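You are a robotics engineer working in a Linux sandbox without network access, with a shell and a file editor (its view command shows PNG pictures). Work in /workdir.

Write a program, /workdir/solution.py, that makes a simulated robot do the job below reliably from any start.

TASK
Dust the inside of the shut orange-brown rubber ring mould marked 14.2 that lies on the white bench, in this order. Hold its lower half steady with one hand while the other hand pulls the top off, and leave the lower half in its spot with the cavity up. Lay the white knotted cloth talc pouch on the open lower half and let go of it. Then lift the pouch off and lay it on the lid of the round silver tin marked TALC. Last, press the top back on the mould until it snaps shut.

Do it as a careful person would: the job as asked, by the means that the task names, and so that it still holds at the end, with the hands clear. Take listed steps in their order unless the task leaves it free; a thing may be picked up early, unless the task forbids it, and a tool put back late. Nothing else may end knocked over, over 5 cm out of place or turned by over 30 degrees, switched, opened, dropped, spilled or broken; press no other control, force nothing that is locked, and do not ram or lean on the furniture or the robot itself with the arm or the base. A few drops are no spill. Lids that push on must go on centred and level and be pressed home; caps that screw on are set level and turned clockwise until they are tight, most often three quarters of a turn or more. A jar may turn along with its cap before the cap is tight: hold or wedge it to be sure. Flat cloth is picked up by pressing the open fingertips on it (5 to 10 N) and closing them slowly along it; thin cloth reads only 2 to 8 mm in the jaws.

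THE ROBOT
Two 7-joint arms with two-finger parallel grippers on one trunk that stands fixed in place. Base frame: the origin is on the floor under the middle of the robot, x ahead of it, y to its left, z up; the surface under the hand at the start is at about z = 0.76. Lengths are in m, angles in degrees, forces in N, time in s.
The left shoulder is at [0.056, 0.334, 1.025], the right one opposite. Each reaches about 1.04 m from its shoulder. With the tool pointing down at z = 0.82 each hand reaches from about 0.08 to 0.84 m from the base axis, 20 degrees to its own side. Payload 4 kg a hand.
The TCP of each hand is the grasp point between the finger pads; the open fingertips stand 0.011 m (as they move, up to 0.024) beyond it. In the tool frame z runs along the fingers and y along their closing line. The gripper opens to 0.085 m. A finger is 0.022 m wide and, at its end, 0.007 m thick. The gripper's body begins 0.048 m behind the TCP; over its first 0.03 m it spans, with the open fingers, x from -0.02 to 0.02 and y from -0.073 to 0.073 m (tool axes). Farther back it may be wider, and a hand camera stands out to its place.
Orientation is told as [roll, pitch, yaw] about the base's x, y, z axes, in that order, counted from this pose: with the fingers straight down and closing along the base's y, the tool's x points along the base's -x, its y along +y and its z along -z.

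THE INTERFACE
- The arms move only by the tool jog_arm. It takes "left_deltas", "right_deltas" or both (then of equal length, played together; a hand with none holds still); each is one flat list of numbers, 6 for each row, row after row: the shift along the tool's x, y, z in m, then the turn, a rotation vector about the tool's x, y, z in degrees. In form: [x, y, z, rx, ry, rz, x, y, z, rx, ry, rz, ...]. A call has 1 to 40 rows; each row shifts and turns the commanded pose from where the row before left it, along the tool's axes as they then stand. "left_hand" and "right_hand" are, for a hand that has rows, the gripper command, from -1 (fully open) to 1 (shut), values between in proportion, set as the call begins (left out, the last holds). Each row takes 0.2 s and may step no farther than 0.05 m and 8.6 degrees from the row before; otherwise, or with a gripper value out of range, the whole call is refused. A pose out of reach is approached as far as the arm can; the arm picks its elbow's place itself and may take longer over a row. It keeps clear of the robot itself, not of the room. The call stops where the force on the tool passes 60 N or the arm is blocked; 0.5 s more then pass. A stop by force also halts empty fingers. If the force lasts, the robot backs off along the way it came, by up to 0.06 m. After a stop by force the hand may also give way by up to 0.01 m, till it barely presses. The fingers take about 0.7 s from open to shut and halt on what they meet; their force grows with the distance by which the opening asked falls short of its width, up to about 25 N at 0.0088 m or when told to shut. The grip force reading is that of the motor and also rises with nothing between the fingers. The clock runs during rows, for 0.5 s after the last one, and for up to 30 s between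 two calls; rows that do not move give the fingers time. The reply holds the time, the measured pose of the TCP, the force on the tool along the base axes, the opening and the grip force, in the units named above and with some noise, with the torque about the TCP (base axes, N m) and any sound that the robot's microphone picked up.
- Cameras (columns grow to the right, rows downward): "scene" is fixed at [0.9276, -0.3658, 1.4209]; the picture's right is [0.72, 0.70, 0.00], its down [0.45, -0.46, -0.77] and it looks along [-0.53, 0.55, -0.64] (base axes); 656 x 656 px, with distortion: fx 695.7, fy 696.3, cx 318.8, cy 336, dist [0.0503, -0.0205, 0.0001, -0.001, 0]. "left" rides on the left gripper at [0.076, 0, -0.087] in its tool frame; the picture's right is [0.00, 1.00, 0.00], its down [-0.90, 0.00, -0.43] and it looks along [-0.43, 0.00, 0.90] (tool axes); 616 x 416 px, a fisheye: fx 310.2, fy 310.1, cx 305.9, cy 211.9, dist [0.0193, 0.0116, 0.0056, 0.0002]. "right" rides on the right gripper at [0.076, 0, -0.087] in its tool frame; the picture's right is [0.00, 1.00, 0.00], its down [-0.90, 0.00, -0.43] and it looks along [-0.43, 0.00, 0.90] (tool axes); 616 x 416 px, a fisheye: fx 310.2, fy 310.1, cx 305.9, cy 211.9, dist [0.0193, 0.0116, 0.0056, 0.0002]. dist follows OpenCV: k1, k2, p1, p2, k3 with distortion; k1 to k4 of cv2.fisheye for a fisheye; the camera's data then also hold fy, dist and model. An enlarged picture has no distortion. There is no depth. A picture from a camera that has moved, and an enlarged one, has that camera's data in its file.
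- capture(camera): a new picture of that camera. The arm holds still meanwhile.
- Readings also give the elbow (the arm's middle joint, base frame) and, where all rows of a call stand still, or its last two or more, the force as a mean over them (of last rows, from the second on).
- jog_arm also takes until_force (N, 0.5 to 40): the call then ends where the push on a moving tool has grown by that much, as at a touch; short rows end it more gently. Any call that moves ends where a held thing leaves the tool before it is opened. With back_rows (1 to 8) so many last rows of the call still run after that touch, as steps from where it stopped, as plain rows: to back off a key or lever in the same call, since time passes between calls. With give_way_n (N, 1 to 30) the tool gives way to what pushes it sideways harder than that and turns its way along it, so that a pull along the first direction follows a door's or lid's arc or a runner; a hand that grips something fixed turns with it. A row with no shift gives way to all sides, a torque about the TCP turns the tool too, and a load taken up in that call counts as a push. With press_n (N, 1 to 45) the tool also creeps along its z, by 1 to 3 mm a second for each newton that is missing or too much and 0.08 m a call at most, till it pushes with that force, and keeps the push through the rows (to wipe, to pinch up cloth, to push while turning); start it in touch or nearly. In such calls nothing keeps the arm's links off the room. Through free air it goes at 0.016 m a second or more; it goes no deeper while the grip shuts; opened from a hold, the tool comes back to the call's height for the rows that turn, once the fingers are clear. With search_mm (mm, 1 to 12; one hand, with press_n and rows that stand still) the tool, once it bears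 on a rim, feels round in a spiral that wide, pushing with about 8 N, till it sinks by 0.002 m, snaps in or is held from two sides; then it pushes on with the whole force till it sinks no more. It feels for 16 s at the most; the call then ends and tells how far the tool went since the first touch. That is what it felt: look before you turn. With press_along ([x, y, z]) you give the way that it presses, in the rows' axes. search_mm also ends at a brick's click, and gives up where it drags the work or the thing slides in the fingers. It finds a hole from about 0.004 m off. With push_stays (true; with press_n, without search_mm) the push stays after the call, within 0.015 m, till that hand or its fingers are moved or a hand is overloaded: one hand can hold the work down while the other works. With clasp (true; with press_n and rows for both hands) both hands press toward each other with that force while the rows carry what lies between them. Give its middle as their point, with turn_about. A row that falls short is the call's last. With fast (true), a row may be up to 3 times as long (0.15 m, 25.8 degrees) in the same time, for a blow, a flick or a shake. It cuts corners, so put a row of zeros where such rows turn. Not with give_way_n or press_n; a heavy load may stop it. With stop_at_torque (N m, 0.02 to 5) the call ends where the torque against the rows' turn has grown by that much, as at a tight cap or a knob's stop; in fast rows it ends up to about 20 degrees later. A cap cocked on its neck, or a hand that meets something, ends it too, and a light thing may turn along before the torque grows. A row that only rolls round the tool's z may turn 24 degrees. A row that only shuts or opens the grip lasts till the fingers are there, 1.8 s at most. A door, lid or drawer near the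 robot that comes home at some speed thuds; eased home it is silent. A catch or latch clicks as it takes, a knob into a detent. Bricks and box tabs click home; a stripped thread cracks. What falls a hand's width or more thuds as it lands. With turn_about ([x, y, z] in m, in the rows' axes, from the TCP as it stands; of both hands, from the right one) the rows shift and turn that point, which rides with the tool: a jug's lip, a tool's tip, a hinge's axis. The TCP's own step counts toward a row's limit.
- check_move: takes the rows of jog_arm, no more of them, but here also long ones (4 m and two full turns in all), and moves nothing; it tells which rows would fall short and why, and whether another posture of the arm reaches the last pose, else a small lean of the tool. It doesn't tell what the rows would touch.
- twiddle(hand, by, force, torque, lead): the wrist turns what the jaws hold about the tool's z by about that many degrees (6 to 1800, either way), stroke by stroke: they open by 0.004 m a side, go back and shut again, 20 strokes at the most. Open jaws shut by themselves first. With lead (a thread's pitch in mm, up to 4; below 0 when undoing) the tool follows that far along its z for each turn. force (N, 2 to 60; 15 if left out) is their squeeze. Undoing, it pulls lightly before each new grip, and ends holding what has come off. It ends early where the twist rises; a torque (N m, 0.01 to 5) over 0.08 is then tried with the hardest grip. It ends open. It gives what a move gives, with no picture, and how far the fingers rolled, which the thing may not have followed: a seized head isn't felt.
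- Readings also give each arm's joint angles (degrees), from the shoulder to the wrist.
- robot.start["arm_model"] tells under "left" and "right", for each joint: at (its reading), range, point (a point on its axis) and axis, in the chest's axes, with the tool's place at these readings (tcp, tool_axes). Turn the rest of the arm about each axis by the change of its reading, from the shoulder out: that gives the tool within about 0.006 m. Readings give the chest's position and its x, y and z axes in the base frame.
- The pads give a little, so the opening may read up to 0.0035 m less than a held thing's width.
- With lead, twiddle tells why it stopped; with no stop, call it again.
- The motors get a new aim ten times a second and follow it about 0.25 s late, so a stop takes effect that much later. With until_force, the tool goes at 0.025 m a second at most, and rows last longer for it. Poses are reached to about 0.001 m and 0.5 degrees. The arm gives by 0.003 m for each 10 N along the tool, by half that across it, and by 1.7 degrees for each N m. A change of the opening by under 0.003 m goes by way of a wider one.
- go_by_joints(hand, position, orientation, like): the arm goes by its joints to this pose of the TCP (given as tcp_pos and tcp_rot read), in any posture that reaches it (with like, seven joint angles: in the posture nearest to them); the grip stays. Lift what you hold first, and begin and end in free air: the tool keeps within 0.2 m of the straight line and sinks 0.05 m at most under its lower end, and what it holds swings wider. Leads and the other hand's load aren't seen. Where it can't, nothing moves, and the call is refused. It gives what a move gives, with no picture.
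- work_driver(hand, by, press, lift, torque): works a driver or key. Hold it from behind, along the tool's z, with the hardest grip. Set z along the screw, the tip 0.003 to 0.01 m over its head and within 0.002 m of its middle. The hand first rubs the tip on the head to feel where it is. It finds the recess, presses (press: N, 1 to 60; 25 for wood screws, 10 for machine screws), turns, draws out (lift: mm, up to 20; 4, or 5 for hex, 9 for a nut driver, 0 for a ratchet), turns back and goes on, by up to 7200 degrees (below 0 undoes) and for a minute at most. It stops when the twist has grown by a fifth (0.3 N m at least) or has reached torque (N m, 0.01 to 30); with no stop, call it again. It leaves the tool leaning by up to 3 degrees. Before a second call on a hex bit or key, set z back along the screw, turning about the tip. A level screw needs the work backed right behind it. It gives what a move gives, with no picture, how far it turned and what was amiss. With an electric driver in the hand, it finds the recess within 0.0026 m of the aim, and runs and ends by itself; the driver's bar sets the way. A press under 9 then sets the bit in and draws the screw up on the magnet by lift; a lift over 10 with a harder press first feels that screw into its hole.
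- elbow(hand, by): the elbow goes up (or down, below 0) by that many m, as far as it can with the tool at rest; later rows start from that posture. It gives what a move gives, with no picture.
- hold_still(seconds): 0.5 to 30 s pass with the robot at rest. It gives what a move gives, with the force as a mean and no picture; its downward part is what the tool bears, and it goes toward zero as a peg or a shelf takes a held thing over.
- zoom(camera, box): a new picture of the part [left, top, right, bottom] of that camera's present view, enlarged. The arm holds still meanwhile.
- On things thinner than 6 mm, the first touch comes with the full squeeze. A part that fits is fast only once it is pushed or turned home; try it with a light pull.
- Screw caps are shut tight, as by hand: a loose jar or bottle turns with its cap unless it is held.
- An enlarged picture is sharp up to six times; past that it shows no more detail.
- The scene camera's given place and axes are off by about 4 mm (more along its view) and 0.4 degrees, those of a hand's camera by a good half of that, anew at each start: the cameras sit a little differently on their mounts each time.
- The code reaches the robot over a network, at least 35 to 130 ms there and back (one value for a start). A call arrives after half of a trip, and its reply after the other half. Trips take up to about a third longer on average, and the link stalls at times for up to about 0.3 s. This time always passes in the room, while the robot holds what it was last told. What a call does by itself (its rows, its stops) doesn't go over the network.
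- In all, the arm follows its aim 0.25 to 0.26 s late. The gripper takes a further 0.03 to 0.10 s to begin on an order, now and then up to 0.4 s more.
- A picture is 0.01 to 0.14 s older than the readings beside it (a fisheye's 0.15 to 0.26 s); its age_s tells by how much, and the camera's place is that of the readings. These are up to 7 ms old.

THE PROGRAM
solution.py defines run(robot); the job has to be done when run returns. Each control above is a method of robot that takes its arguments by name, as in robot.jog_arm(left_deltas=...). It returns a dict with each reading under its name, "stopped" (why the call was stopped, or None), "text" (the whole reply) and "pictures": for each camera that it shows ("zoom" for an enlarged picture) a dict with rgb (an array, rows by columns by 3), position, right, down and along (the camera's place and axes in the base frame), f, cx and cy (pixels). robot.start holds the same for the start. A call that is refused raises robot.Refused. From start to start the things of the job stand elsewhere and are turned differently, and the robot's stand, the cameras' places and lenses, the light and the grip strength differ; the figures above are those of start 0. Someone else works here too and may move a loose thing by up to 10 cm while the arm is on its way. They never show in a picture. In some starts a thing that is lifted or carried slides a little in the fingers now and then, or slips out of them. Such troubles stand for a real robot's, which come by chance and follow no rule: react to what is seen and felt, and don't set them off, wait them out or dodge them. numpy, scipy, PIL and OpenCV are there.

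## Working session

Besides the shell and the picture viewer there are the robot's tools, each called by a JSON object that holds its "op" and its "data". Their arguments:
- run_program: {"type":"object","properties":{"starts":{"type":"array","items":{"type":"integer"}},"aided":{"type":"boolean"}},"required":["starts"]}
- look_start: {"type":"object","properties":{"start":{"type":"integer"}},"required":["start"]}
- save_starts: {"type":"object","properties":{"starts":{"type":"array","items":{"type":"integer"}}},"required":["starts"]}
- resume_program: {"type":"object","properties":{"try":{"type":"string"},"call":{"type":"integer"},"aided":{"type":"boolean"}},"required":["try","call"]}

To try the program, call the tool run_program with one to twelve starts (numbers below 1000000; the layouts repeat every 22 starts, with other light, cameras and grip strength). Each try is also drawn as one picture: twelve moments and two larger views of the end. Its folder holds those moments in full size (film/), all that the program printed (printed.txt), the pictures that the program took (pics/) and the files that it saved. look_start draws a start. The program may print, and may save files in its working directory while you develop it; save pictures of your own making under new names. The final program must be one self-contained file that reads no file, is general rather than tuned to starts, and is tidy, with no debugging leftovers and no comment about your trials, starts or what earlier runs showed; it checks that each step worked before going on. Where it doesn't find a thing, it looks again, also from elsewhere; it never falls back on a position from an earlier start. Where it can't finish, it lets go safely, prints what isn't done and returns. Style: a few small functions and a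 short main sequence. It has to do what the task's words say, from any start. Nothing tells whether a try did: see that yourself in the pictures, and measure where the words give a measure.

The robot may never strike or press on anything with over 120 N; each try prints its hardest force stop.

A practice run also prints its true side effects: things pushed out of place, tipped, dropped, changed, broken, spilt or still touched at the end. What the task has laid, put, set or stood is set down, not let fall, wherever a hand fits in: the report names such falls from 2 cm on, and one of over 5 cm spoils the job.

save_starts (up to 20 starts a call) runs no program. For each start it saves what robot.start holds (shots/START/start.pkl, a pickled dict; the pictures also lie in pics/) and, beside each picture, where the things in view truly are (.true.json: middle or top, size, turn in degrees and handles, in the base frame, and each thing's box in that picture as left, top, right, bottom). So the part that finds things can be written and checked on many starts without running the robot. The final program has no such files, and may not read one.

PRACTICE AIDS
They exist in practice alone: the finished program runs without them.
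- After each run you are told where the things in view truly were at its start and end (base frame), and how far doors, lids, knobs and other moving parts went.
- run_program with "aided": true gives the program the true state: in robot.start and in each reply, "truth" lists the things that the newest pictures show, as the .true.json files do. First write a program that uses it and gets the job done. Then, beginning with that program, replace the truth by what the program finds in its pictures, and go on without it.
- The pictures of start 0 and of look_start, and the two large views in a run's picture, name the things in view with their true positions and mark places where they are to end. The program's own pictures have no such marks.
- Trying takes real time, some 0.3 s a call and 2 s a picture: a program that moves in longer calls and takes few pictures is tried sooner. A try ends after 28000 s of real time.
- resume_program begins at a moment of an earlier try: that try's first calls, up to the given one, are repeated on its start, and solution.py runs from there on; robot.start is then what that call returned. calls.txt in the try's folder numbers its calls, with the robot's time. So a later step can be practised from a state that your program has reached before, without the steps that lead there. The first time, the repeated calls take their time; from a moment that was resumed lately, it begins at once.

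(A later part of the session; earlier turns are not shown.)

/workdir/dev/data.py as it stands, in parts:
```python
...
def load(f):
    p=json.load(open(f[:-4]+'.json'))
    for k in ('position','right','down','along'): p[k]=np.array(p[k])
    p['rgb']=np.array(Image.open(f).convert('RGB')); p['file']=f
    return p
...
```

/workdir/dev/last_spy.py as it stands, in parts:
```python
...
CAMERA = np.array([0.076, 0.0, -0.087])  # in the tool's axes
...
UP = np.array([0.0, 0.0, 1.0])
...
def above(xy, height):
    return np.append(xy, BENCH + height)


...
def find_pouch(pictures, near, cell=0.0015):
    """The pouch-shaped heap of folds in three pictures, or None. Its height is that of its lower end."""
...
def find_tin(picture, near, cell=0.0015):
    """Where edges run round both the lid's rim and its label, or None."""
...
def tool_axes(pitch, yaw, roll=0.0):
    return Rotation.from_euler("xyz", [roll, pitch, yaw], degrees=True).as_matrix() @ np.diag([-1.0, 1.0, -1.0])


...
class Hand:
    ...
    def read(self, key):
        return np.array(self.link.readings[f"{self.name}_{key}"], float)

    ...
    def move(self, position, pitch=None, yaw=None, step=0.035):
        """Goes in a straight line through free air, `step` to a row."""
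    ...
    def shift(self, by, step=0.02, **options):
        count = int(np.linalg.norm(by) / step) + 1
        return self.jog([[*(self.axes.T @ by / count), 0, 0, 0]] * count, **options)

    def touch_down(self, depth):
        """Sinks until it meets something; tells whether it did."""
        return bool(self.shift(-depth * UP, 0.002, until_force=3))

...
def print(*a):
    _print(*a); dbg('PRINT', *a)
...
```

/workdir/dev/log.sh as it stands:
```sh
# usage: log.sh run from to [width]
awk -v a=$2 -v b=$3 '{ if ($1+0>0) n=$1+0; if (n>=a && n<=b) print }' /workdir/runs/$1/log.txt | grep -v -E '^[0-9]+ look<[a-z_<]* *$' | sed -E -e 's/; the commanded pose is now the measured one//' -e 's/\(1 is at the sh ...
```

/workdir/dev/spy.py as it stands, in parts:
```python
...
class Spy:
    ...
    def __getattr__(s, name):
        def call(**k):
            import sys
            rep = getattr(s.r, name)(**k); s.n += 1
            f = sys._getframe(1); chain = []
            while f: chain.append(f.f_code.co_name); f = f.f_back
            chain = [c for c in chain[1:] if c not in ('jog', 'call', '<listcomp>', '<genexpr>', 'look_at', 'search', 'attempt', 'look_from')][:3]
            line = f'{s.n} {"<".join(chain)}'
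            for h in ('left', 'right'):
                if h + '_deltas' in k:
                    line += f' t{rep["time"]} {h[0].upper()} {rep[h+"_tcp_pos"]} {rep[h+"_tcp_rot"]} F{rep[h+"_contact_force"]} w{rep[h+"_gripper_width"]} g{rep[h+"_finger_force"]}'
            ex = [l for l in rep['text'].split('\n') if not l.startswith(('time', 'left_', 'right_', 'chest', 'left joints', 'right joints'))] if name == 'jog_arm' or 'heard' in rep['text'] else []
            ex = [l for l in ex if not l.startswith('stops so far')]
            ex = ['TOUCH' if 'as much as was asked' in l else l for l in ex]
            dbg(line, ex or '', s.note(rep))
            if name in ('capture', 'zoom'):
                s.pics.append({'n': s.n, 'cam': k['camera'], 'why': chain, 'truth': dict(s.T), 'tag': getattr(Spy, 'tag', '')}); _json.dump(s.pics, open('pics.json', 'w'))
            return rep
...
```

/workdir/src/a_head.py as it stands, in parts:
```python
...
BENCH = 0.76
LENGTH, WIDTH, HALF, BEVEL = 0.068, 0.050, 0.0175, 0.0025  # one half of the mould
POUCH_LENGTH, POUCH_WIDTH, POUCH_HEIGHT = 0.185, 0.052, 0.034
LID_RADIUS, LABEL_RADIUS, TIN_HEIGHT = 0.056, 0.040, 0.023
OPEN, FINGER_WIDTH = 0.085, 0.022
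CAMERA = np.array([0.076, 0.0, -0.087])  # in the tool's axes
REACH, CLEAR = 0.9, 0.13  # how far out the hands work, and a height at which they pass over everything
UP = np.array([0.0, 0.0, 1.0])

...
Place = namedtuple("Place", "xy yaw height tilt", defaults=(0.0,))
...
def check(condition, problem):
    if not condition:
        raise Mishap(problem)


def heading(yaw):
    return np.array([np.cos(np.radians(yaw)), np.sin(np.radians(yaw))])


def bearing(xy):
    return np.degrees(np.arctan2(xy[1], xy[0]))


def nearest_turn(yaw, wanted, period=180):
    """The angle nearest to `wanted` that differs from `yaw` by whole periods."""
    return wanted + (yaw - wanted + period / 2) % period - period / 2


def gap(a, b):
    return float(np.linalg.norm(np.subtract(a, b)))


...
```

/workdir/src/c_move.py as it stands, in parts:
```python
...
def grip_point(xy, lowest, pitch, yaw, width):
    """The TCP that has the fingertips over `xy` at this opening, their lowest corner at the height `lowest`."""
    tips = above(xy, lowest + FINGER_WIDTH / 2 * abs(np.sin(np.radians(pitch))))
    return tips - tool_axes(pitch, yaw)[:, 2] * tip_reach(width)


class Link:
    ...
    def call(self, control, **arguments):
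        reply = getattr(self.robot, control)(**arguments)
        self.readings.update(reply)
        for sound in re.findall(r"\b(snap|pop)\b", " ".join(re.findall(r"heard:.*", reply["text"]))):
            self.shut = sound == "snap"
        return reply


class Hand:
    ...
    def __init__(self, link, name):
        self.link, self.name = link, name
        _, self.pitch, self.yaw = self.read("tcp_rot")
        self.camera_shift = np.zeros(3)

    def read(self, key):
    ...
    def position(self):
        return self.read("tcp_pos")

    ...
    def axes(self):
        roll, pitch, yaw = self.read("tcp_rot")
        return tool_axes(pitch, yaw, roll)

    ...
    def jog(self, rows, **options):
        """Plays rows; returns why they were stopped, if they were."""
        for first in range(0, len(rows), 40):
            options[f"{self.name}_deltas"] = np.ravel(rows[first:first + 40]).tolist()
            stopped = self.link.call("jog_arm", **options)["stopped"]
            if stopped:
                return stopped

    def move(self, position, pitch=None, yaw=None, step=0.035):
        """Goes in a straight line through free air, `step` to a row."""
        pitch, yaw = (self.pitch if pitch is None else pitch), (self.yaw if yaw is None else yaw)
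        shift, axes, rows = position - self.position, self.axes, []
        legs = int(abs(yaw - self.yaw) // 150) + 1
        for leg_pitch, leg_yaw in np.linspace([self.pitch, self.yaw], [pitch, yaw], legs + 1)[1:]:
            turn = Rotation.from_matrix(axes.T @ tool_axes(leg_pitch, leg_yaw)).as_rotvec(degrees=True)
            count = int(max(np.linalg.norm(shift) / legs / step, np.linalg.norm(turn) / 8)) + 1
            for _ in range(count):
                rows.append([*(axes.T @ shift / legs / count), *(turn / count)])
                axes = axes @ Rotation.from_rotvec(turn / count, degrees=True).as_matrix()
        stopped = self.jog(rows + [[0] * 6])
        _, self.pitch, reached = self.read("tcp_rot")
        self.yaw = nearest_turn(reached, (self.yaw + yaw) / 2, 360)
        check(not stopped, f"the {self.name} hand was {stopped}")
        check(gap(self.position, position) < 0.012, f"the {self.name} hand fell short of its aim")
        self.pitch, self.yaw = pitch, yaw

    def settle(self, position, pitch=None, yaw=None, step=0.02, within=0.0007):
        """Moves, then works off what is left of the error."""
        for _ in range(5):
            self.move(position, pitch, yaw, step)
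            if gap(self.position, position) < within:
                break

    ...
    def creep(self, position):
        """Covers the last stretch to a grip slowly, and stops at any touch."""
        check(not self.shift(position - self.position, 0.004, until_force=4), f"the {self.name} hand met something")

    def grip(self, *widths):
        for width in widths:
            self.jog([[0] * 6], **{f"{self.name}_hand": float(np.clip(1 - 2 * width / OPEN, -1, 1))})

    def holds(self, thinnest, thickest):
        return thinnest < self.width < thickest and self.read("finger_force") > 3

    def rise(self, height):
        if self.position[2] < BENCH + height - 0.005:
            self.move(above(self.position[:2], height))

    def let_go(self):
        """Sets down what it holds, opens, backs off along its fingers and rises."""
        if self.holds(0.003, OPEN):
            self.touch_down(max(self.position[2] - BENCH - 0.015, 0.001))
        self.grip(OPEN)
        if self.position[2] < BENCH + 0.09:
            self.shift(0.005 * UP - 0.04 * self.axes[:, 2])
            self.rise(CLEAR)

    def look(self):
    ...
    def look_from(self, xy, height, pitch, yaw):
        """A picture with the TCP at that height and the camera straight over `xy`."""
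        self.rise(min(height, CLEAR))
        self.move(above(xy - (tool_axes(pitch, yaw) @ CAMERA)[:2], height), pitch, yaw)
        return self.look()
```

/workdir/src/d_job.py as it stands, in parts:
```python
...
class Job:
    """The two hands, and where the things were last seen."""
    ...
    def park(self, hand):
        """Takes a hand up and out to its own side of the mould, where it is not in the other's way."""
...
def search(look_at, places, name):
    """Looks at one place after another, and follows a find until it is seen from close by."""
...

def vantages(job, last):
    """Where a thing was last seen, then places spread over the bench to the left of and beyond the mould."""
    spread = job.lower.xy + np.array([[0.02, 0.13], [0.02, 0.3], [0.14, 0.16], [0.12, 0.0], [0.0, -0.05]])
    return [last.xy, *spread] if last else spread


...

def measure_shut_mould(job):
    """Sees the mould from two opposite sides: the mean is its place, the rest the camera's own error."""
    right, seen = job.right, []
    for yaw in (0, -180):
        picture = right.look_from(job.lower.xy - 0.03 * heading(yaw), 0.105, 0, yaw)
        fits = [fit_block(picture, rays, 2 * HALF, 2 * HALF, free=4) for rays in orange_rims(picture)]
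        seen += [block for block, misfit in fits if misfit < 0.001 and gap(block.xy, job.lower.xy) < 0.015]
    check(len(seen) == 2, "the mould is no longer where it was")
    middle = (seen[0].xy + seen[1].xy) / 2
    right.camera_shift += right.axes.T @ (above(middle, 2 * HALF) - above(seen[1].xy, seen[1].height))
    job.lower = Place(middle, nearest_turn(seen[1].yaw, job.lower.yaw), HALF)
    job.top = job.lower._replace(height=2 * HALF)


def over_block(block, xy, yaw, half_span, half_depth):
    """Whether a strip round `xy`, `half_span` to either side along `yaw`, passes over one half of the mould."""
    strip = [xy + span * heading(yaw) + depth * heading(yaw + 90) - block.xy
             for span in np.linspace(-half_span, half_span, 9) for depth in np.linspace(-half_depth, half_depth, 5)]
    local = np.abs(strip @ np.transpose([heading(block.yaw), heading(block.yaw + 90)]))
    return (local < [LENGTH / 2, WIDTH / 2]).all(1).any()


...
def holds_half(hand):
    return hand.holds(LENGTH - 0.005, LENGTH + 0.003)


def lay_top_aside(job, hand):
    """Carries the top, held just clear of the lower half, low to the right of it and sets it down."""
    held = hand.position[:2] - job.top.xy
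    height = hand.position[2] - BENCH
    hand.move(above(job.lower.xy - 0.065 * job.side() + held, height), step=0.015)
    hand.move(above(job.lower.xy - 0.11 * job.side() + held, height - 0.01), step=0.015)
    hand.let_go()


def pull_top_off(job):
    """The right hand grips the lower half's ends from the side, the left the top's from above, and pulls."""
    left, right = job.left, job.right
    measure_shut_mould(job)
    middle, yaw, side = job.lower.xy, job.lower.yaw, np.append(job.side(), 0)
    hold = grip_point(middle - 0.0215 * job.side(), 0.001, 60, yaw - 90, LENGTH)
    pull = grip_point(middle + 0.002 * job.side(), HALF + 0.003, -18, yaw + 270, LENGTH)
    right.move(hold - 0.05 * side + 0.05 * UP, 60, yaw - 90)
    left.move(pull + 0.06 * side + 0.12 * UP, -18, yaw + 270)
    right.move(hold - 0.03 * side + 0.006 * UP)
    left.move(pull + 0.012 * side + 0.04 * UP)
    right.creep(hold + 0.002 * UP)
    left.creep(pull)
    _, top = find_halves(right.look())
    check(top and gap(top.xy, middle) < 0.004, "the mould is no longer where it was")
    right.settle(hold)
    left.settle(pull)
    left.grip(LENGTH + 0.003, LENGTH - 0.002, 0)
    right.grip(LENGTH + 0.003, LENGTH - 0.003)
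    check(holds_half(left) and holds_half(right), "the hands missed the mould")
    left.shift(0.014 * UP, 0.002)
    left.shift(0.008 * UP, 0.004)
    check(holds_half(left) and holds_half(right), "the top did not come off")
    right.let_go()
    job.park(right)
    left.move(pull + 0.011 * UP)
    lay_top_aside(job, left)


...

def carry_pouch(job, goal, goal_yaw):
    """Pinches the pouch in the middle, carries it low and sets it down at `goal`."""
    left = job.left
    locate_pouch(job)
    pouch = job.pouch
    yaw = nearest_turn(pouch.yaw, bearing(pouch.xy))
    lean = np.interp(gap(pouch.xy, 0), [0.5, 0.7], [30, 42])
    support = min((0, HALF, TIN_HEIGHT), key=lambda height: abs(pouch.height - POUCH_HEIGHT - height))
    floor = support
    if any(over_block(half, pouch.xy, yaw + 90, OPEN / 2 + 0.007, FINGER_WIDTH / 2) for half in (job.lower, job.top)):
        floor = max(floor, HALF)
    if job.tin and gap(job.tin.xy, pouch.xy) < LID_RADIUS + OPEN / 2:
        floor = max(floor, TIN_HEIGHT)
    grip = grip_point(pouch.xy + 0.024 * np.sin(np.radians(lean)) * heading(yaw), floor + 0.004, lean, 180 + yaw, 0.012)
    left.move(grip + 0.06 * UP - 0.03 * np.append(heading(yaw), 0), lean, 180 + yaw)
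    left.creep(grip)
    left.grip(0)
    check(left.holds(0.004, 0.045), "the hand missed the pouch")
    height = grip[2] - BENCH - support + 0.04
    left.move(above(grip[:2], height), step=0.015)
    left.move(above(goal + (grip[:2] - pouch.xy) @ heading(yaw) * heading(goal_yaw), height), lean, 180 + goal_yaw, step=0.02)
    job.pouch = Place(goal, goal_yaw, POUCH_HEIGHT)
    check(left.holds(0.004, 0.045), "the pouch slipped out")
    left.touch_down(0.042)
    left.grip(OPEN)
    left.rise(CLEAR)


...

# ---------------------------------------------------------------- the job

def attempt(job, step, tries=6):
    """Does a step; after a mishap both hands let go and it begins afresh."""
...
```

```bash
cd /workdir; ls runs/014_start3; head -c 600 runs/014_start3/calls.txt; echo; bash dev/log.sh 014_start3 10 26 200;  bash dev/log.sh 014_start2 19 29 200; python3 - <<'E'
import pickle
s=pickle.load(open('shots/3/start.pkl','rb'))
for h in ('left','right'):
    m=s['arm_model'][h]
    print(h, m.keys() if isinstance(m,dict) else type(m))
    print(m)
E
```

```text
calls.txt
film
film.png
log.txt
pics
pics.json
printed.txt
solution.py
1 3.2 s jog_arm
2 3.2 s capture
3 5.1 s jog_arm
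4 5.2 s capture
5 8.7 s jog_arm
6 8.7 s capture
7 14.4 s jog_arm
8 14.4 s capture
9 18.2 s jog_arm
10 25.7 s jog_arm
11 26.9 s jog_arm
12 28.2 s jog_arm
13 30.4 s jog_arm
14 33.1 s jog_arm
15 33.2 s capture
16 34.5 s jog_arm
17 35.4 s jog_arm
18 36.4 s jog_arm
19 37.3 s jog_arm
20 38.5 s jog_arm
21 39.4 s jog_arm
22 40.4 s jog_arm
23 41.4 s jog_arm
24 44.0 s jog_arm
25 45.2 s jog_arm
26 46.1 s jog_arm
27 47.1 s jog_arm
28 48.2 s jog_arm
29 49.6 s jog_arm
30 52.6 s jog_arm
31 53.5 s jog_arm
32 55.3 s jog_arm
33 56.8 s jog_arm
34 59.7 s jog_arm
35 
10 move<pull_top_off t25.7 L [0.5194, 0.0168, 0.9202] [0.1, -18.0, -89.4] F[-0.6, -0.8, 0.1] w0.0853 g0.0  
11 move<pull_top_off t26.9 R [0.5198, -0.1162, 0.7841] [-0.1, 59.9, -89.8] F[-0.3, -0.3, 0.8] w0.0852 g0.2  
12 move<pull_top_off t28.2 L [0.5174, -0.0293, 0.8393] [0.0, -17.9, -89.5] F[-0.2, 0.4, 0.2] w0.0853 g0.1  
13 shift<creep t30.4 R [0.5196, -0.0867, 0.7813] [-0.1, 59.9, -89.8] F[0.5, -0.6, -0.5] w0.0852 g0.1  
14 shift<creep t33.1 L [0.5176, -0.0435, 0.7999] [0.0, -17.9, -89.9] F[1.1, -0.1, -0.1] w0.0853 g0.1  
   > find_halves (0.5195 -0.0503 yaw 0.2 h 0.0175 t 0.0) (0.5195 -0.0503 yaw 0.2 h 0.0350 t 0.0)
16 move<settle t34.5 R [0.5196, -0.087, 0.7794] [-0.1, 59.9, -89.8] F[-0.5, 0.3, 0.3] w0.0852 g0.0  
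17 move<settle t35.4 L [0.5199, -0.0439, 0.8005] [0.0, -18.0, -89.4] F[-0.1, 0.4, 0.3] w0.0853 g0.0  
18 move<settle t36.4 L [0.5188, -0.0427, 0.7999] [0.0, -18.0, -89.4] F[-0.8, 0.6, -0.4] w0.0853 g0.0  
19 grip<pull_top_off t37.3 L [0.5192, -0.0428, 0.7994] [0.0, -18.0, -89.9] F[0.6, -0.2, -0.3] w0.0711 g0.1  
20 grip<pull_top_off t38.5 L [0.5194, -0.0426, 0.7995] [0.1, -18.0, -89.9] F[0.0, -0.1, 0.4] w0.0679 g8.7  
21 grip<pull_top_off t39.4 L [0.5195, -0.0426, 0.7996] [0.1, -18.0, -89.9] F[-0.1, -0.6, -0.3] w0.0679 g28.1  
22 grip<pull_top_off t40.4 R [0.5196, -0.087, 0.7795] [-0.1, 59.9, -89.8] F[0.3, 0.0, 0.3] w0.0714 g0.0  
23 grip<pull_top_off t41.4 R [0.5195, -0.087, 0.7795] [-0.1, 59.9, -89.8] F[-0.2, 1.1, 0.0] w0.0681 g11.1 ['heard: pop'] 
24 shift<pull_top_off t44.0 L [0.5189, -0.0423, 0.8137] [0.1, -18.0, -89.9] F[-0.2, -0.4, -0.7] w0.0679 g28.0   top=[0.519, -0.05, 0.8, -90.0, 2]
25 shift<pull_top_off t45.2 L [0.5187, -0.0412, 0.8213] [0.1, -17.9, -89.9] F[0.6, 0.3, -0.3] w0.0679 g27.7   top=[0.519, -0.049, 0.808, -90.0, 2]
26 shift<touch_down t46.1 R [0.5197, -0.0871, 0.7803] [-0.2, 60.4, -89.8] F[1.2, 0.8, 0.6] w0.0681 g13.9 ['TOUCH'] 
   > find_halves (0.5207 -0.0502 yaw 0.0 h 0.0175 t 0.0) (0.5207 -0.0502 yaw 0.0 h 0.0350 t 0.0)
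20 move<settle t38.3 R [0.521, -0.0864, 0.7792] [-0.3, 59.9, -90.4] F[-0.2, 0.2, 0.5] w0.0852 g0.1  
21 move<settle t39.3 L [0.5209, -0.0425, 0.8012] [0.1, -18.0, -90.1] F[0.1, 0.5, -0.3] w0.0852 g0.1  
22 move<settle t40.3 L [0.5207, -0.0424, 0.8] [-0.5, -17.9, -89.9] F[-0.8, 0.0, 0.3] w0.0852 g0.0  
23 grip<pull_top_off t41.3 L [0.5207, -0.0424, 0.8] [-0.5, -17.9, -89.9] F[0.3, -0.4, 0.5] w0.0711 g0.1  
24 grip<pull_top_off t42.5 L [0.5205, -0.0425, 0.8001] [-0.5, -17.9, -89.9] F[-1.0, -0.2, 0.8] w0.0681 g10.0  
25 grip<pull_top_off t43.5 L [0.5205, -0.0425, 0.8002] [-0.5, -17.9, -89.9] F[1.1, 0.0, -0.3] w0.0681 g31.5  
26 grip<pull_top_off t44.5 R [0.5211, -0.0864, 0.7793] [-0.3, 59.9, -90.4] F[0.5, 0.1, -0.3] w0.0712 g0.1  
27 grip<pull_top_off t45.5 R [0.5209, -0.0865, 0.7793] [-0.3, 59.9, -90.3] F[-1.8, 0.5, 0.5] w0.0682 g12.6 ['heard: pop'] 
28 shift<pull_top_off t47.7 L [0.5212, -0.0429, 0.8099] [-0.2, -17.4, -90.0] F[1.9, 0.5, -11.1] w0.0681 g32.1   low=[0.521, -0.05, 0.773, -90.0, 5] top=[0.521, -0.05, 0.796, -90.0, 2]
29 shift<pull_top_off t48.9 L [0.5218, -0.0429, 0.8228] [-0.3, -17.9, -90.1] F[-0.4, -0.3, -0.5] w0.0681 g31.9   low=[0.521, -0.051, 0.77, -90.0, 0] top=[0.522, -0.051, 0.809, -90.0, 2]
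left dict_keys(['at', 'range', 'point', 'axis', 'slides', 'tcp', 'tool_axes'])
{'at': [-16.29, 25.69, -42.71, 88.55, 17.92, 72.8, 151.07], 'range': [[-175.0, 175.0], [-126.0, 126.0], [-175.0, 175.0], [2.0, 145.0], [-175.0, 175.0], [-117.0, 117.0], [-175.0, 175.0]], 'point': [[0.06, 0.33, -0.1284], [0.0585, 0.3352, 0.0], [0.1443, 0.3669, 0.1896], [0.2294, 0.3869, 0.381], [0.4012, 0.285, 0.3213], [0.4897, 0.2359, 0.2899], [0.4896, 0.2357, 0.1225]], 'axis': [[0.0, 0.0, -1.0], [-0.2805, 0.9599, 0.0], [0.4161, 0.1216, 0.9011], [0.3805, 0.8768, -0.294], [0.8361, -0.462, -0.2957], [0.4837, 0.8753, 0.0], [0.0, -0.0001, -1.0]], 'slides': [False, False, False, False, False, False, False], 'tcp': [0.4896, 0.2357, -0.0196], 'tool_axes': [[-1.0, -0.0001, 0.0], [-0.0001, 1.0, -0.0001], [0.0, -0.0001, -1.0]]}
right dict_keys(['at', 'range', 'point', 'axis', 'slides', 'tcp', 'tool_axes'])
{'at': [-1.14, 20.66, -40.96, 82.32, 13.51, 81.99, 140.16], 'range': [[-175.0, 175.0], [-126.0, 126.0], [-175.0, 175.0], [2.0, 145.0], [-175.0, 175.0], [-117.0, 117.0], [-175.0, 175.0]], 'point': [[0.06, -0.33, -0.1284], [0.0599, -0.3354, 0.0], [0.134, -0.3432, 0.1968], [0.2044, -0.3398, 0.3952], [0.359, -0.2027, 0.3676], [0.4395, -0.1353, 0.3529], [0.4394, -0.1352, 0.1855]], 'axis': [[0.0, 0.0, 1.0], [0.02, 0.9998, 0.0], [-0.3528, 0.0071, -0.9357], [-0.5981, 0.7673, 0.2313], [-0.7602, -0.6346, 0.1391], [-0.6408, 0.7677, -0.0001], [-0.0002, -0.0001, 1.0]], 'slides': [False, False, False, False, False, False, False], 'tcp': [0.4394, -0.1351, 0.0434], 'tool_axes': [[-1.0, -0.0003, -0.0002], [-0.0003, 1.0, 0.0001], [0.0002, 0.0001, -1.0]]}
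```

```bash
cd /workdir; cat > dev/exp.sh <<'E'
# usage: exp.sh file  -> solution.py = src + spy helpers + experiment (defines exp(job))
cd /workdir; cat src/a_head.py src/b_see.py src/c_move.py src/d_job.py > solution.py
cat $1 >> solution.py
cat >> solution.py <<'X'

def run(robot):
    job = Job(robot)
    exp(job)
X
cat dev/spy.py >> solution.py
E
cat > dev/e1.py <<'E'

def exp(job):
    L, R = job.left, job.right
    L.yaw = nearest_turn(L.yaw, 270, 360)
    pl, pr = L.position, R.position
    def both(w):
        v = float(np.clip(1 - 2 * w / OPEN, -1, 1))
        job.link.call("jog_arm", left_deltas=[0]*6, right_deltas=[0]*6, left_hand=v, right_hand=v)
    for variant in "ABAB":
        res = []
        for dx in (0, 0.001, -0.001, 0.0005):
            both(0.076)
            low = SPY.T['low']['centre']
            R.settle(pr + [dx, 0, 0]); L.settle(pl)
            log = ''
            seq = {'A': [(L, .071), (L, .066), (L, 0), (R, .071), (R, .065)], 'B': [(R, .071), (R, .065), (L, .071), (L, .066), (L, 0)]}[variant]
            for h, w in seq:
                was = job.link.shut
                h.grip(w)
                if was and not job.link.shut: log += f'POP at {h.name} {w}'
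            res.append((dx, log, round(R.position[0] - L.position[0], 4), SPY.T['low']['centre'], SPY.T['low'].get('yaw')))
            R.grip(0.076)
            if not job.link.shut:
                L.jog([[0] * 6] * 6, press_n=14)
                if not job.link.shut: print('no resnap'); print(variant, res); return
        print(variant, res)
E
bash dev/exp.sh dev/e1.py
```

```text
(no output)
```

{"op": "resume_program", "data": {"try": "014_start3", "call": 18, "aided": true}}

```text
start 3: the program ran to its end; ended at 227 s after 190 calls; force stops 0; side effects: spare mould/cap is still touched; picture: runs/016_start3/film.png
truly, at the start (base frame, m): ring mould middle [0.52, -0.05, 0.77], turned -90.0 degrees; talc pouch middle [0.511, 0.217, 0.778]; talc tin lid middle [0.745, 0.15, 0.778], turned -90.0 degrees; power switch middle [0.695, 0.422, 0.964], turned to 90.0 degrees (shut 0.0, open 90.0); emergency stop middle [0.705, 0.413, 1.057], slid to 0.0 (shut 0.0, open 0.007); mould top middle [0.52, -0.05, 0.786], turned -90.0 degrees; heat key middle [0.747, 0.46, 0.989], slid to -0.0 (shut 0.0, open 0.002); zero key middle [0.743, 0.463, 0.963], slid to -0.0 (shut 0.0, open 0.002); talc tin middle [0.745, 0.15, 0.771], turned -90.0 degrees; wax ring middle [0.746, 0.031, 0.767], turned -82.0 degrees; wax ring middle [0.741, -0.01, 0.767], turned -104.0 degrees; bench scale tare button middle [0.734, -0.275, 0.779], slid to -0.0 (shut 0.0, open 0.002); steel ring tray middle [0.75, -0.02, 0.768], turned -88.0 degrees
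truly, at the end (base frame, m): ring mould middle [0.52, -0.05, 0.77], turned -90.0 degrees; talc pouch middle [0.511, 0.217, 0.778]; talc tin lid middle [0.745, 0.15, 0.778], turned -90.0 degrees; mould top middle [0.52, -0.05, 0.786], turned -90.0 degrees; wax ring middle [0.741, -0.01, 0.767], turned -104.0 degrees; wax ring middle [0.746, 0.031, 0.767], turned -82.0 degrees; steel ring tray middle [0.75, -0.02, 0.768], turned -88.0 degrees; bench scale tare button middle [0.734, -0.275, 0.779], slid to -0.0 (shut 0.0, open 0.002); talc tin middle [0.745, 0.15, 0.771], turned -90.0 degrees; bench scale middle [0.82, -0.22, 0.769], turned -90.0 degrees; wax offcut middle [0.852, 0.047, 0.764], turned -50.0 degrees; rubber stamp middle [0.74, -0.39, 0.796], turned -84.0 degrees; ring size mandrel middle [0.92, -0.03, 0.837], turned -90.0 degrees; wax offcut middle [0.902, 0.139, 0.767], turned -120.0 degrees; wax offcut middle [0.881, 0.179, 0.767], turned -80.0 degrees; scrap wax tub middle [0.9, 0.16, 0.787], turned -95.0 degrees
truly, parts that move: power switch turns from 0 (shut) to 90 (open) degrees: 90 at the start, 90 to 90 on the way, 90 at the end; emergency stop slides from 0 (shut) to 7 (open) mm: 0 at the start, 0 to 0 on the way, 0 at the end; heat key slides from 0 (shut) to 2 (open) mm: -0 at the start, -0 to -0 on the way, -0 at the end; zero key slides from 0 (shut) to 2 (open) mm: -0 at the start, -0 to -0 on the way, -0 at the end; bench scale tare button slides from 0 (shut) to 2 (open) mm: -0 at the start, -0 to -0 on the way, -0 at the end; top unit drawer slides from 0 (shut) to 370 (open) mm: -0 at the start, -0 to -0 on the way, -0 at the end
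A [(0, '', np.float64(0.0002), [0.519, -0.05, 0.77], -90.0), (0.001, 'POP at right 0.065', np.float64(0.0002), [0.52, -0.05, 0.77], -90.0), (-0.001, '', np.float64(0.0), [0.519, -0.05, 0.77], -90.0), (0.0005, '', np.float64(0.0001), [0.519, -0.05, 0.77], -90.0)]
B [(0, 'POP at right 0.065', np.float64(0.0001), [0.519, -0.051, 0.77], -90.0), (0.001, '', np.float64(-0.0002), [0.52, -0.05, 0.77], -90.0), (-0.001, '', np.float64(-0.0001), [0.519, -0.05, 0.77], -90.0), (0.0005, 'POP at left 0.066', np.float64(0.0007), [0.52, -0.05, 0.77], -89.0)]
A [(0, '', np.float64(0.0002), [0.52, -0.051, 0.77], -89.0), (0.001, '', np.float64(0.0), [0.52, -0.051, 0.77], -90.0), (-0.001, '', np.float64(0.0003), [0.519, -0.051, 0.77], -89.0), (0.0005, 'POP at right 0.065', np.float64(0.0002), [0.52, -0.051, 0.77], -89.0)]
B [(0, '', np.float64(0.0004), [0.52, -0.051, 0.77], -89.0), (0.001, 'POP at right 0.065', np.float64(0.0002), [0.52, -0.051, 0.77], -89.0), (-0.001, '', np.float64(0.0001), [0.519, -0.05, 0.77], -90.0), (0.0005, '', np.float64(-0.0001), [0.52, -0.05, 0.77], -90.0)]
```

```bash
cd /workdir; cat > dev/e1.py <<'E'

def exp(job):
    L, R = job.left, job.right
    L.yaw = nearest_turn(L.yaw, 270, 360)
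    pl, pr = L.position, R.position
    def both(w):
        v = float(np.clip(1 - 2 * w / OPEN, -1, 1))
        job.link.call("jog_arm", left_deltas=[0]*6, right_deltas=[0]*6, left_hand=v, right_hand=v)
    m0 = np.array(SPY.T['low']['centre'])
    for variant in "WLWLWLWLWLWL":
        both(0.076)
        d = np.array(SPY.T['low']['centre']) - m0; d[2] = 0
        R.settle(pr + d); L.settle(pl + d)
        log = ''
        L.grip(.071, .066, 0)
        if variant == 'L':
            L.shift(0.005 * UP, 0.002)
        if not job.link.shut: log += 'POP early '
        for w in ((.071, .0665) if variant == 'W' else (.071, .066, 0.06)):
            was = job.link.shut
            R.grip(w)
            if was and not job.link.shut: log += f'POP at {w} '
        log += f"g{R.read('finger_force')} "
        for i in range(7):
            was = job.link.shut
            L.shift(0.002 * UP, 0.0021)
            log += f"{L.read('contact_force')[2]:.0f}/{SPY.T['low']['centre'][2]*1000-770:.0f}{'*' if was and not job.link.shut else ''} "
        R.grip(0.076)
        log += f"low {SPY.T['low']['centre']} {SPY.T['low'].get('yaw')} top tilt {SPY.T['top'].get('tilt')}"
        print(variant, log)
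        d = np.array(SPY.T['low']['centre']) - SPY.T['top']['centre']; d[2] = 0
        L.move(L.position + d)
        L.touch_down(0.025)
        L.jog([[0] * 6] * 6, press_n=14)
        if not job.link.shut: print('no resnap'); return
E
bash dev/exp.sh dev/e1.py
```

```text
(no output)
```

{"op": "resume_program", "data": {"try": "014_start3", "call": 18, "aided": true}}

```text
start 3: the program ran to its end; ended at 323 s after 271 calls; force stops 0; side effects: spare mould/cap is still touched; picture: runs/017_start3/film.png
truly, at the start (base frame, m): ring mould middle [0.52, -0.05, 0.77], turned -90.0 degrees; talc pouch middle [0.511, 0.217, 0.778]; talc tin lid middle [0.745, 0.15, 0.778], turned -90.0 degrees; power switch middle [0.695, 0.422, 0.964], turned to 90.0 degrees (shut 0.0, open 90.0); emergency stop middle [0.705, 0.413, 1.057], slid to 0.0 (shut 0.0, open 0.007); mould top middle [0.52, -0.05, 0.786], turned -90.0 degrees; heat key middle [0.747, 0.46, 0.989], slid to -0.0 (shut 0.0, open 0.002); zero key middle [0.743, 0.463, 0.963], slid to -0.0 (shut 0.0, open 0.002); talc tin middle [0.745, 0.15, 0.771], turned -90.0 degrees; wax ring middle [0.746, 0.031, 0.767], turned -82.0 degrees; wax ring middle [0.741, -0.01, 0.767], turned -104.0 degrees; bench scale tare button middle [0.734, -0.275, 0.779], slid to -0.0 (shut 0.0, open 0.002); steel ring tray middle [0.75, -0.02, 0.768], turned -88.0 degrees
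truly, at the end (base frame, m): ring mould middle [0.519, -0.06, 0.77], turned -90.0 degrees; talc pouch middle [0.511, 0.217, 0.778]; talc tin lid middle [0.745, 0.15, 0.778], turned -90.0 degrees; mould top middle [0.519, -0.06, 0.786], turned -90.0 degrees; wax ring middle [0.741, -0.01, 0.767], turned -104.0 degrees; wax ring middle [0.746, 0.031, 0.767], turned -82.0 degrees; steel ring tray middle [0.75, -0.02, 0.768], turned -88.0 degrees; talc tin middle [0.745, 0.15, 0.771], turned -90.0 degrees; bench scale middle [0.82, -0.22, 0.769], turned -90.0 degrees; wax offcut middle [0.852, 0.047, 0.764], turned -50.0 degrees; wax offcut middle [0.902, 0.139, 0.767], turned -120.0 degrees; wax offcut middle [0.881, 0.179, 0.767], turned -80.0 degrees; scrap wax tub middle [0.9, 0.16, 0.787], turned -95.0 degrees
truly, parts that move: power switch turns from 0 (shut) to 90 (open) degrees: 90 at the start, 90 to 90 on the way, 90 at the end; emergency stop slides from 0 (shut) to 7 (open) mm: 0 at the start, 0 to 0 on the way, 0 at the end; heat key slides from 0 (shut) to 2 (open) mm: -0 at the start, -0 to -0 on the way, -0 at the end; zero key slides from 0 (shut) to 2 (open) mm: -0 at the start, -0 to -0 on the way, -0 at the end; bench scale tare button slides from 0 (shut) to 2 (open) mm: -0 at the start, -0 to -0 on the way, -0 at the end
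W g5.9 -2/0* -5/2 -5/1 -5/1 -1/0 0/0 -1/0 low [0.519, -0.05, 0.77] -90.0 top tilt 0
L POP at 0.066 g28.2 -2/5 -5/6 -6/6 2/4 -1/4 -1/4 -1/4 low [0.519, -0.052, 0.77] -89.0 top tilt 0
W g3.4 0/0* -3/1 -3/1 -1/0 -1/0 0/0 -1/0 low [0.518, -0.052, 0.77] -89.0 top tilt 0
L POP at 0.06 g28.9 -5/6 -7/7 -7/7 -9/8 -9/8 -1/4 -1/4 low [0.517, -0.052, 0.77] -89.0 top tilt 4
W g4.4 -1/0* -0/0 -1/0 -1/0 -1/0 -1/0 -0/0 low [0.516, -0.052, 0.77] -89.0 top tilt 0
L POP at 0.066 g28.3 -4/5 -6/6 -8/7 -9/8 -8/7 -7/7 0/3 low [0.516, -0.053, 0.77] -89.0 top tilt 6
W g3.4 0/0* -2/0 -4/1 -0/0 -0/0 -0/0 -0/0 low [0.516, -0.054, 0.77] -89.0 top tilt 0
L POP at 0.06 g27.9 -6/6 -6/7 -7/8 -8/8 -8/8 -1/4 1/4 low [0.516, -0.055, 0.77] -89.0 top tilt 3
W g4.2 -3/1 -1/0* -2/0 -1/0 -1/0 -1/0 -0/0 low [0.515, -0.056, 0.77] -89.0 top tilt 0
L POP at 0.066 g28.0 -4/3 -7/5 -9/6 -11/7 -11/8 -12/8 -12/8 low [0.517, -0.057, 0.77] -91.0 top tilt 5
W POP at 0.0665 g5.4 -3/1 -4/1 -1/0 1/0 0/0 -1/0 -1/0 low [0.517, -0.057, 0.77] -90.0 top tilt 0
L POP at 0.066 g28.4 -2/3 -6/5 -8/6 -8/6 -9/6 -0/3 -2/3 low [0.518, -0.059, 0.77] -90.0 top tilt 2
```

```bash
cd /workdir; python3 - <<'E'
p='dev/spy.py'; s=open(p).read()
s=s.replace("""g{rep[h+"_finger_force"]}'""","""g{rep[h+"_finger_force"]} J{[round(a) for a in rep.get(h+"_joint angles", [])]}'""")
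open(p,'w').write(s)
E
cat > dev/e1.py <<'E'

def exp(job):
    L, R = job.left, job.right
    L.yaw = nearest_turn(L.yaw, 180, 360)
    def j(t): print(t, L.position, L.read('joint angles'), L.read('elbow'))
    j('start')
    for near in ([0.51, -0.05], [0.745, 0.15], [0.51, -0.05], [0.46, -0.15], [0.745, 0.15], [0.46, -0.15], [0.40, 0.0], [0.45, 0.3]):
        for eye in np.array(near) + np.array([[-0.04, 0], [-0.08, 0.025], [-0.08, -0.025]]):
            try:
                L.move(above(eye - (tool_axes(30, 180) @ CAMERA)[:2], 0.16), 30, 180)
            except Mishap as m: print(m)
        j(near)
E
bash dev/exp.sh dev/e1.py
```

```text
(no output)
```

{"op": "resume_program", "data": {"try": "014_start3", "call": 61, "aided": true}}

```text
start 3: the program ran to its end; ended at 148 s after 24 calls; force stops 0; side effects: none; picture: runs/018_start3/film.png
truly, at the start (base frame, m): ring mould middle [0.52, -0.05, 0.77], turned -90.0 degrees; talc pouch middle [0.511, 0.217, 0.778]; talc tin lid middle [0.745, 0.15, 0.778], turned -90.0 degrees; power switch middle [0.695, 0.422, 0.964], turned to 90.0 degrees (shut 0.0, open 90.0); emergency stop middle [0.705, 0.413, 1.057], slid to 0.0 (shut 0.0, open 0.007); mould top middle [0.52, -0.05, 0.786], turned -90.0 degrees; heat key middle [0.747, 0.46, 0.989], slid to -0.0 (shut 0.0, open 0.002); zero key middle [0.743, 0.463, 0.963], slid to -0.0 (shut 0.0, open 0.002); talc tin middle [0.745, 0.15, 0.771], turned -90.0 degrees; wax ring middle [0.746, 0.031, 0.767], turned -82.0 degrees; wax ring middle [0.741, -0.01, 0.767], turned -104.0 degrees; bench scale tare button middle [0.734, -0.275, 0.779], slid to -0.0 (shut 0.0, open 0.002); steel ring tray middle [0.75, -0.02, 0.768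], turned -88.0 degrees
truly, at the end (base frame, m): ring mould middle [0.519, -0.051, 0.77], turned -90.0 degrees; talc pouch middle [0.52, -0.047, 0.794]; talc tin lid middle [0.745, 0.15, 0.778], turned -90.0 degrees; rubber stamp middle [0.74, -0.39, 0.796], turned -84.0 degrees; ink pad middle [0.77, -0.53, 0.768], turned -90.0 degrees; mould top middle [0.52, -0.159, 0.769], turned -89.0 degrees; bench scale tare button middle [0.734, -0.275, 0.779], slid to -0.0 (shut 0.0, open 0.002); talc tin middle [0.745, 0.15, 0.771], turned -90.0 degrees
truly, parts that move: power switch turns from 0 (shut) to 90 (open) degrees: 90 at the start, 90 to 90 on the way, 90 at the end; emergency stop slides from 0 (shut) to 7 (open) mm: 0 at the start, 0 to 0 on the way, 0 at the end; heat key slides from 0 (shut) to 2 (open) mm: -0 at the start, -0 to -0 on the way, -0 at the end; zero key slides from 0 (shut) to 2 (open) mm: -0 at the start, -0 to -0 on the way, -0 at the end; bench scale tare button slides from 0 (shut) to 2 (open) mm: -0 at the start, -0 to -0 on the way, -0 at the end
start [ 0.5176 -0.0496  0.8912] [ 62.7  36.4  15.2  97.5  35.   30.5 -80.6] [0.1792 0.108  1.3602]
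[0.51, -0.05] [ 0.4063 -0.0744  0.9187] [ 73.2  29.9  12.7 100.8  32.1  40.4 -86.3] [0.1261 0.131  1.3877]
[0.745, 0.15] [0.6437 0.1246 0.9201] [ 26.6  32.4   1.9  95.2  25.5  27.  -45.6] [0.2614 0.2333 1.38  ]
[0.51, -0.05] [ 0.407  -0.0754  0.9202] [ 73.   29.7  12.6 100.6  31.8  40.5 -85.6] [0.1241 0.1317 1.3889]
[0.46, -0.15] [ 0.3563 -0.1736  0.9188] [ 80.3  38.   10.5  84.8  28.1  51.8 -88.7] [0.1068 0.0733 1.3534]
[0.745, 0.15] [0.6402 0.1229 0.9207] [ 27.2  32.1   2.3  95.6  25.   27.  -45.2] [0.2646 0.2335 1.3822]
[0.46, -0.15] [ 0.3572 -0.1746  0.9191] [ 80.8  38.1  11.3  84.8  27.7  51.5 -88.5] [0.1081 0.075  1.3531]
[0.4, 0.0] [ 0.2976 -0.0247  0.9185] [  88.5   21.3   15.4  116.4   36.9   41.  -102.2] [0.0694 0.1769 1.4155]
the left hand fell short of its aim
the left hand fell short of its aim
[0.45, 0.3] [0.3872 0.3004 0.9204] [  2.2  -0.7  -6.9 145.6  40.4   6.8 -48. ] [0.0536 0.3374 1.4436]
```

```bash
cd /workdir; python3 - <<'E'
import json,glob
seen=set()
for n in range(22):
    T={}
    for f in glob.glob(f'shots/{n}/pics/*.true.json'):
        j=json.load(open(f)); j=j if isinstance(j,list) else j.get('things',j)
        for t in j:
            if t['name'] in('ring mould','talc pouch') and not (t['name']=='ring mould' and t['centre'][1]>0.3): T[t['name']]=t
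    m=T.get('ring mould'); p=T.get('talc pouch')
    print(n, m and m['centre'][:2], p and p['centre'][:2], p and m and [round(a-b,3) for a,b in zip(p['centre'],m['centre'])][:2], p and p.get('size'))
E
```

```text
0 [0.52, -0.05] [0.505, 0.22] [-0.015, 0.27] None
1 [0.57, -0.15] [0.683, 0.23] [0.113, 0.38] None
2 [0.52, -0.05] [0.566, 0.254] [0.046, 0.304] None
3 [0.52, -0.05] [0.511, 0.217] [-0.009, 0.267] None
4 [0.47, -0.1] [0.449, 0.021] [-0.021, 0.121] None
5 [0.52, -0.15] [0.47, 0.033] [-0.05, 0.183] None
6 [0.52, -0.1] [0.562, 0.122] [0.042, 0.222] None
7 [0.57, -0.1] [0.579, 0.258] [0.009, 0.358] None
8 [0.52, -0.1] [0.555, 0.306] [0.035, 0.406] None
9 [0.57, -0.1] [0.667, 0.291] [0.097, 0.391] None
10 [0.52, -0.1] [0.492, 0.08] [-0.028, 0.18] None
11 [0.57, -0.1] [0.633, 0.088] [0.063, 0.188] None
12 [0.52, -0.15] [0.47, 0.16] [-0.05, 0.31] None
13 [0.52, -0.1] [0.504, 0.161] [-0.016, 0.261] None
14 [0.57, -0.15] [0.623, 0.269] [0.053, 0.419] None
15 [0.47, -0.05] [0.534, 0.034] [0.064, 0.084] None
16 [0.57, -0.1] [0.622, 0.218] [0.052, 0.318] None
17 [0.52, -0.05] [0.6, 0.118] [0.08, 0.168] None
18 [0.57, -0.1] [0.571, 0.2] [0.001, 0.3] None
19 [0.52, -0.15] [0.461, -0.005] [-0.059, 0.145] None
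20 [0.52, -0.1] [0.519, 0.147] [-0.001, 0.247] None
21 [0.52, -0.05] [0.489, 0.157] [-0.031, 0.207] None
```

```bash
cd /workdir; python3 - <<'E'
def sub(p, *pairs):
    s=open(p).read()
    for a,b in pairs:
        assert s.count(a)==1,(p,a,s.count(a))
        s=s.replace(a,b)
    open(p,'w').write(s)
sub('src/c_move.py',
('''        _, self.pitch, self.yaw = self.read("tcp_rot")
        self.camera_shift = np.zeros(3)
''','''        self.home = {"position": self.position, "orientation": self.read("tcp_rot"), "like": self.read("joint angles")}
        _, self.pitch, self.yaw = self.home["orientation"]
        self.camera_shift = np.zeros(3)
'''),
('''    def move(self, position, pitch=None, yaw=None, step=0.035):''','''    def move(self, position, pitch=None, yaw=None, step=0.035, within=0.012):'''),
('''gap(self.position, position) < 0.012, f''','''gap(self.position, position) < within, f'''),
('''        if self.holds(0.003, OPEN):
            self.touch_down(max(self.position[2] - BENCH - 0.015, 0.001))
        self.grip(OPEN)
        if self.position[2] < BENCH + 0.09:
            self.shift(0.005 * UP - 0.04 * self.axes[:, 2])
            self.rise(CLEAR)
''','''        spare = self.position[2] - BENCH - 0.015
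        if self.holds(0.003, OPEN) and spare > 0.006:
            self.touch_down(spare)
        if self.width < OPEN - 0.003:
            self.grip(OPEN)
        if self.position[2] < BENCH + 0.09:
            self.shift(0.005 * UP - 0.04 * self.axes[:, 2])
        self.rise(CLEAR)

    def unwind(self):
        """Where the wrist has wound up to a joint's end, goes back to the posture that it began in."""
        if np.abs(self.read("joint angles")[4:]).max() > 170:
            self.shift(self.home["position"] - self.position)
            self.link.call("go_by_joints", hand=self.name, **{key: value.tolist() for key, value in self.home.items()})
            _, self.pitch, self.yaw = self.home["orientation"]
'''),
('''@ CAMERA)[:2], height), pitch, yaw)''','''@ CAMERA)[:2], height), pitch, yaw, within=0.04)'''))
s=open('src/d_job.py').read()
a=s.index('def vantages'); b=s.index('def measure_shut_mould')
s=s[:a]+'''def look_ahead(job, near, offset):
    """A picture from the left hand, which leans the more the farther out it looks."""
    pitch = np.interp(near[0], [0.45, 0.6], [15, 30])
    job.park(job.right)
    return job.left.look_from(near + offset + [0.005 * (30 - pitch), 0], 0.16, pitch, 180)


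def vantages(job, last, spread):
    """Where a thing was last seen, then places spread over the bench round the mould."""
    return ([last.xy] if last else []) + list(job.lower.xy + np.array(spread))


def locate_pouch(job):
    def look_at(near):
        offsets = [[-0.04, 0], [-0.08, 0.025], [-0.08, -0.025]]
        return find_pouch([look_ahead(job, near, offset) for offset in offsets], near)

    spread = [[0.02, 0.18], [0.02, 0.34], [0.14, 0.16], [0.12, 0.0], [0.0, -0.05]]
    job.pouch = search(look_at, vantages(job, job.pouch, spread), "pouch")
    job.pouch_home = job.pouch_home or job.pouch


def locate_tin(job):
    def look_at(near):
        return find_tin(look_ahead(job, near, [-0.06, 0]), near)

    spread = [[0.18, 0.16], [0.18, 0.0], [0.05, 0.3], [0.03, 0.13], [0.26, 0.2]]
    job.tin = search(look_at, vantages(job, job.tin, spread), "tin")


'''+s[b:]
a=s.index('def carry_pouch'); b=s.index('# ---------------------------------------------------------------- the job')
s=s[:a]+'''def pick_pouch(job):
    """Pinches the pouch in the middle and lifts it; gives the TCP's height over what the pouch lay on."""
    left = job.left
    locate_pouch(job)
    xy, yaw = job.pouch.xy, nearest_turn(job.pouch.yaw, bearing(job.pouch.xy))
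    lean = np.interp(gap(xy, 0), [0.5, 0.7], [30, 42])
    floor = max(job.pouch.height - POUCH_HEIGHT - 0.01, 0)
    if any(over_block(half, xy, yaw + 90, OPEN / 2 + 0.007, FINGER_WIDTH / 2) for half in (job.lower, job.top)):
        floor = HALF
    if job.tin and gap(job.tin.xy, xy) < LID_RADIUS + OPEN / 2:
        floor = TIN_HEIGHT
    grip = grip_point(xy + 0.024 * np.sin(np.radians(lean)) * heading(yaw), floor + 0.004, lean, 180 + yaw, 0.012)
    left.move(grip + 0.06 * UP - 0.03 * np.append(heading(yaw), 0), lean, 180 + yaw)
    left.creep(grip)
    left.grip(0)
    check(holds_pouch(left), "the hand missed the pouch")
    left.move(above(grip[:2], CARRY), step=0.015)
    return grip[2] - BENCH - floor


def carry_pouch(job, goal):
    """Takes the pouch to `goal` and lets go of it there; gives the height at which it came to rest."""
    left = job.left
    resting = pick_pouch(job)
    check(holds_pouch(left), "the pouch slipped out")
    left.move(above(goal.xy, CARRY), yaw=180 + nearest_turn(goal.yaw, bearing(goal.xy)), step=0.02)
    job.pouch = goal
    check(holds_pouch(left), "the pouch slipped out")
    left.move(above(goal.xy, resting + 0.045), step=0.01)
    left.touch_down(0.045)
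    height = left.position[2] - BENCH - resting
    left.grip(OPEN)
    left.rise(CLEAR)
    return height


def lay_pouch_on(job, target):
    felt = carry_pouch(job, target)
    check(felt > target.height, "there was nothing under the pouch")
    locate_pouch(job)
    level = job.pouch.height > POUCH_HEIGHT + target.height / 2
    check(level and gap(job.pouch.xy, target.xy) < 0.02, "the pouch does not lie squarely on it")


def uncover(job, locate):
    """Finds a thing; if the pouch may be hiding it, that goes back to where it first lay."""
    try:
        locate(job)
    except Mishap:
        locate_pouch(job)
        carry_pouch(job, job.pouch_home)
        locate(job)


def dust_mould(job):
    uncover(job, locate_mould)
    lay_pouch_on(job, job.lower)


def put_pouch_on_tin(job):
    uncover(job, locate_tin)
    lay_pouch_on(job, job.tin._replace(yaw=bearing(job.tin.xy - job.lower.xy)))


'''+s[b:]
s=s.replace('''def pick_pouch(job):''','''def holds_pouch(hand):
    return hand.holds(0.004, 0.045)


def pick_pouch(job):''')
open('src/d_job.py','w').write(s)
sub('src/d_job.py',
('''    right.grip(LENGTH + 0.003, LENGTH - 0.003)
    check(holds_half(left) and holds_half(right), "the hands missed the mould")
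    left.shift(0.014 * UP, 0.002)
    left.shift(0.008 * UP, 0.004)
    check(holds_half(left) and holds_half(right), "the top did not come off")
''','''    right.grip(LENGTH + 0.003)
    for squeeze in (0.0015, 0.005):  # the pads reach past the parting line, so they squeeze no harder than they must
        right.grip(LENGTH - squeeze)
        check(holds_half(left) and right.width > LENGTH - 0.001, "the hands missed the mould")
        left.shift(0.006 * UP, 0.0016)
        if not job.link.shut:
            break
    left.move(pull + 0.022 * UP, step=0.003)
    check(holds_half(left) and right.width > LENGTH - 0.001, "the top did not come off")
'''),
('''                hand.let_go()
''','''                hand.let_go()
                hand.unwind()
'''))
sub('src/a_head.py',
('''REACH, CLEAR = 0.9, 0.13  # how far out the hands work, and a height at which they pass over everything
''','''REACH = 0.9  # how far out the hands work
CLEAR, CARRY = 0.13, 0.11  # heights at which an empty hand, and the pouch's drooping ends, pass over everything
'''))
E
cat > dev/e1.py <<'E'

def exp(job):
    L, R = job.left, job.right
    L.yaw = nearest_turn(L.yaw, 180, 360)
    print(L.read('joint angles'))
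    L.home = {"position": np.array([0.4896, 0.2357, 1.005]), "orientation": np.zeros(3), "like": np.array([-16.29, 25.69, -42.71, 88.55, 17.92, 72.8, 151.07])}
    L.let_go(); L.unwind()
    print(L.read('joint angles'), L.position, L.read('tcp_rot'))
    job.lower = Place(np.array([0.519, -0.05]), 0, HALF); job.top = Place(np.array([0.52, -0.16]), 0, HALF); job.pouch = job.lower
    R.yaw = -90; job.link.shut = False
    attempt(job, put_pouch_on_tin)
E
bash dev/exp.sh dev/e1.py
```

```text
(no output)
```

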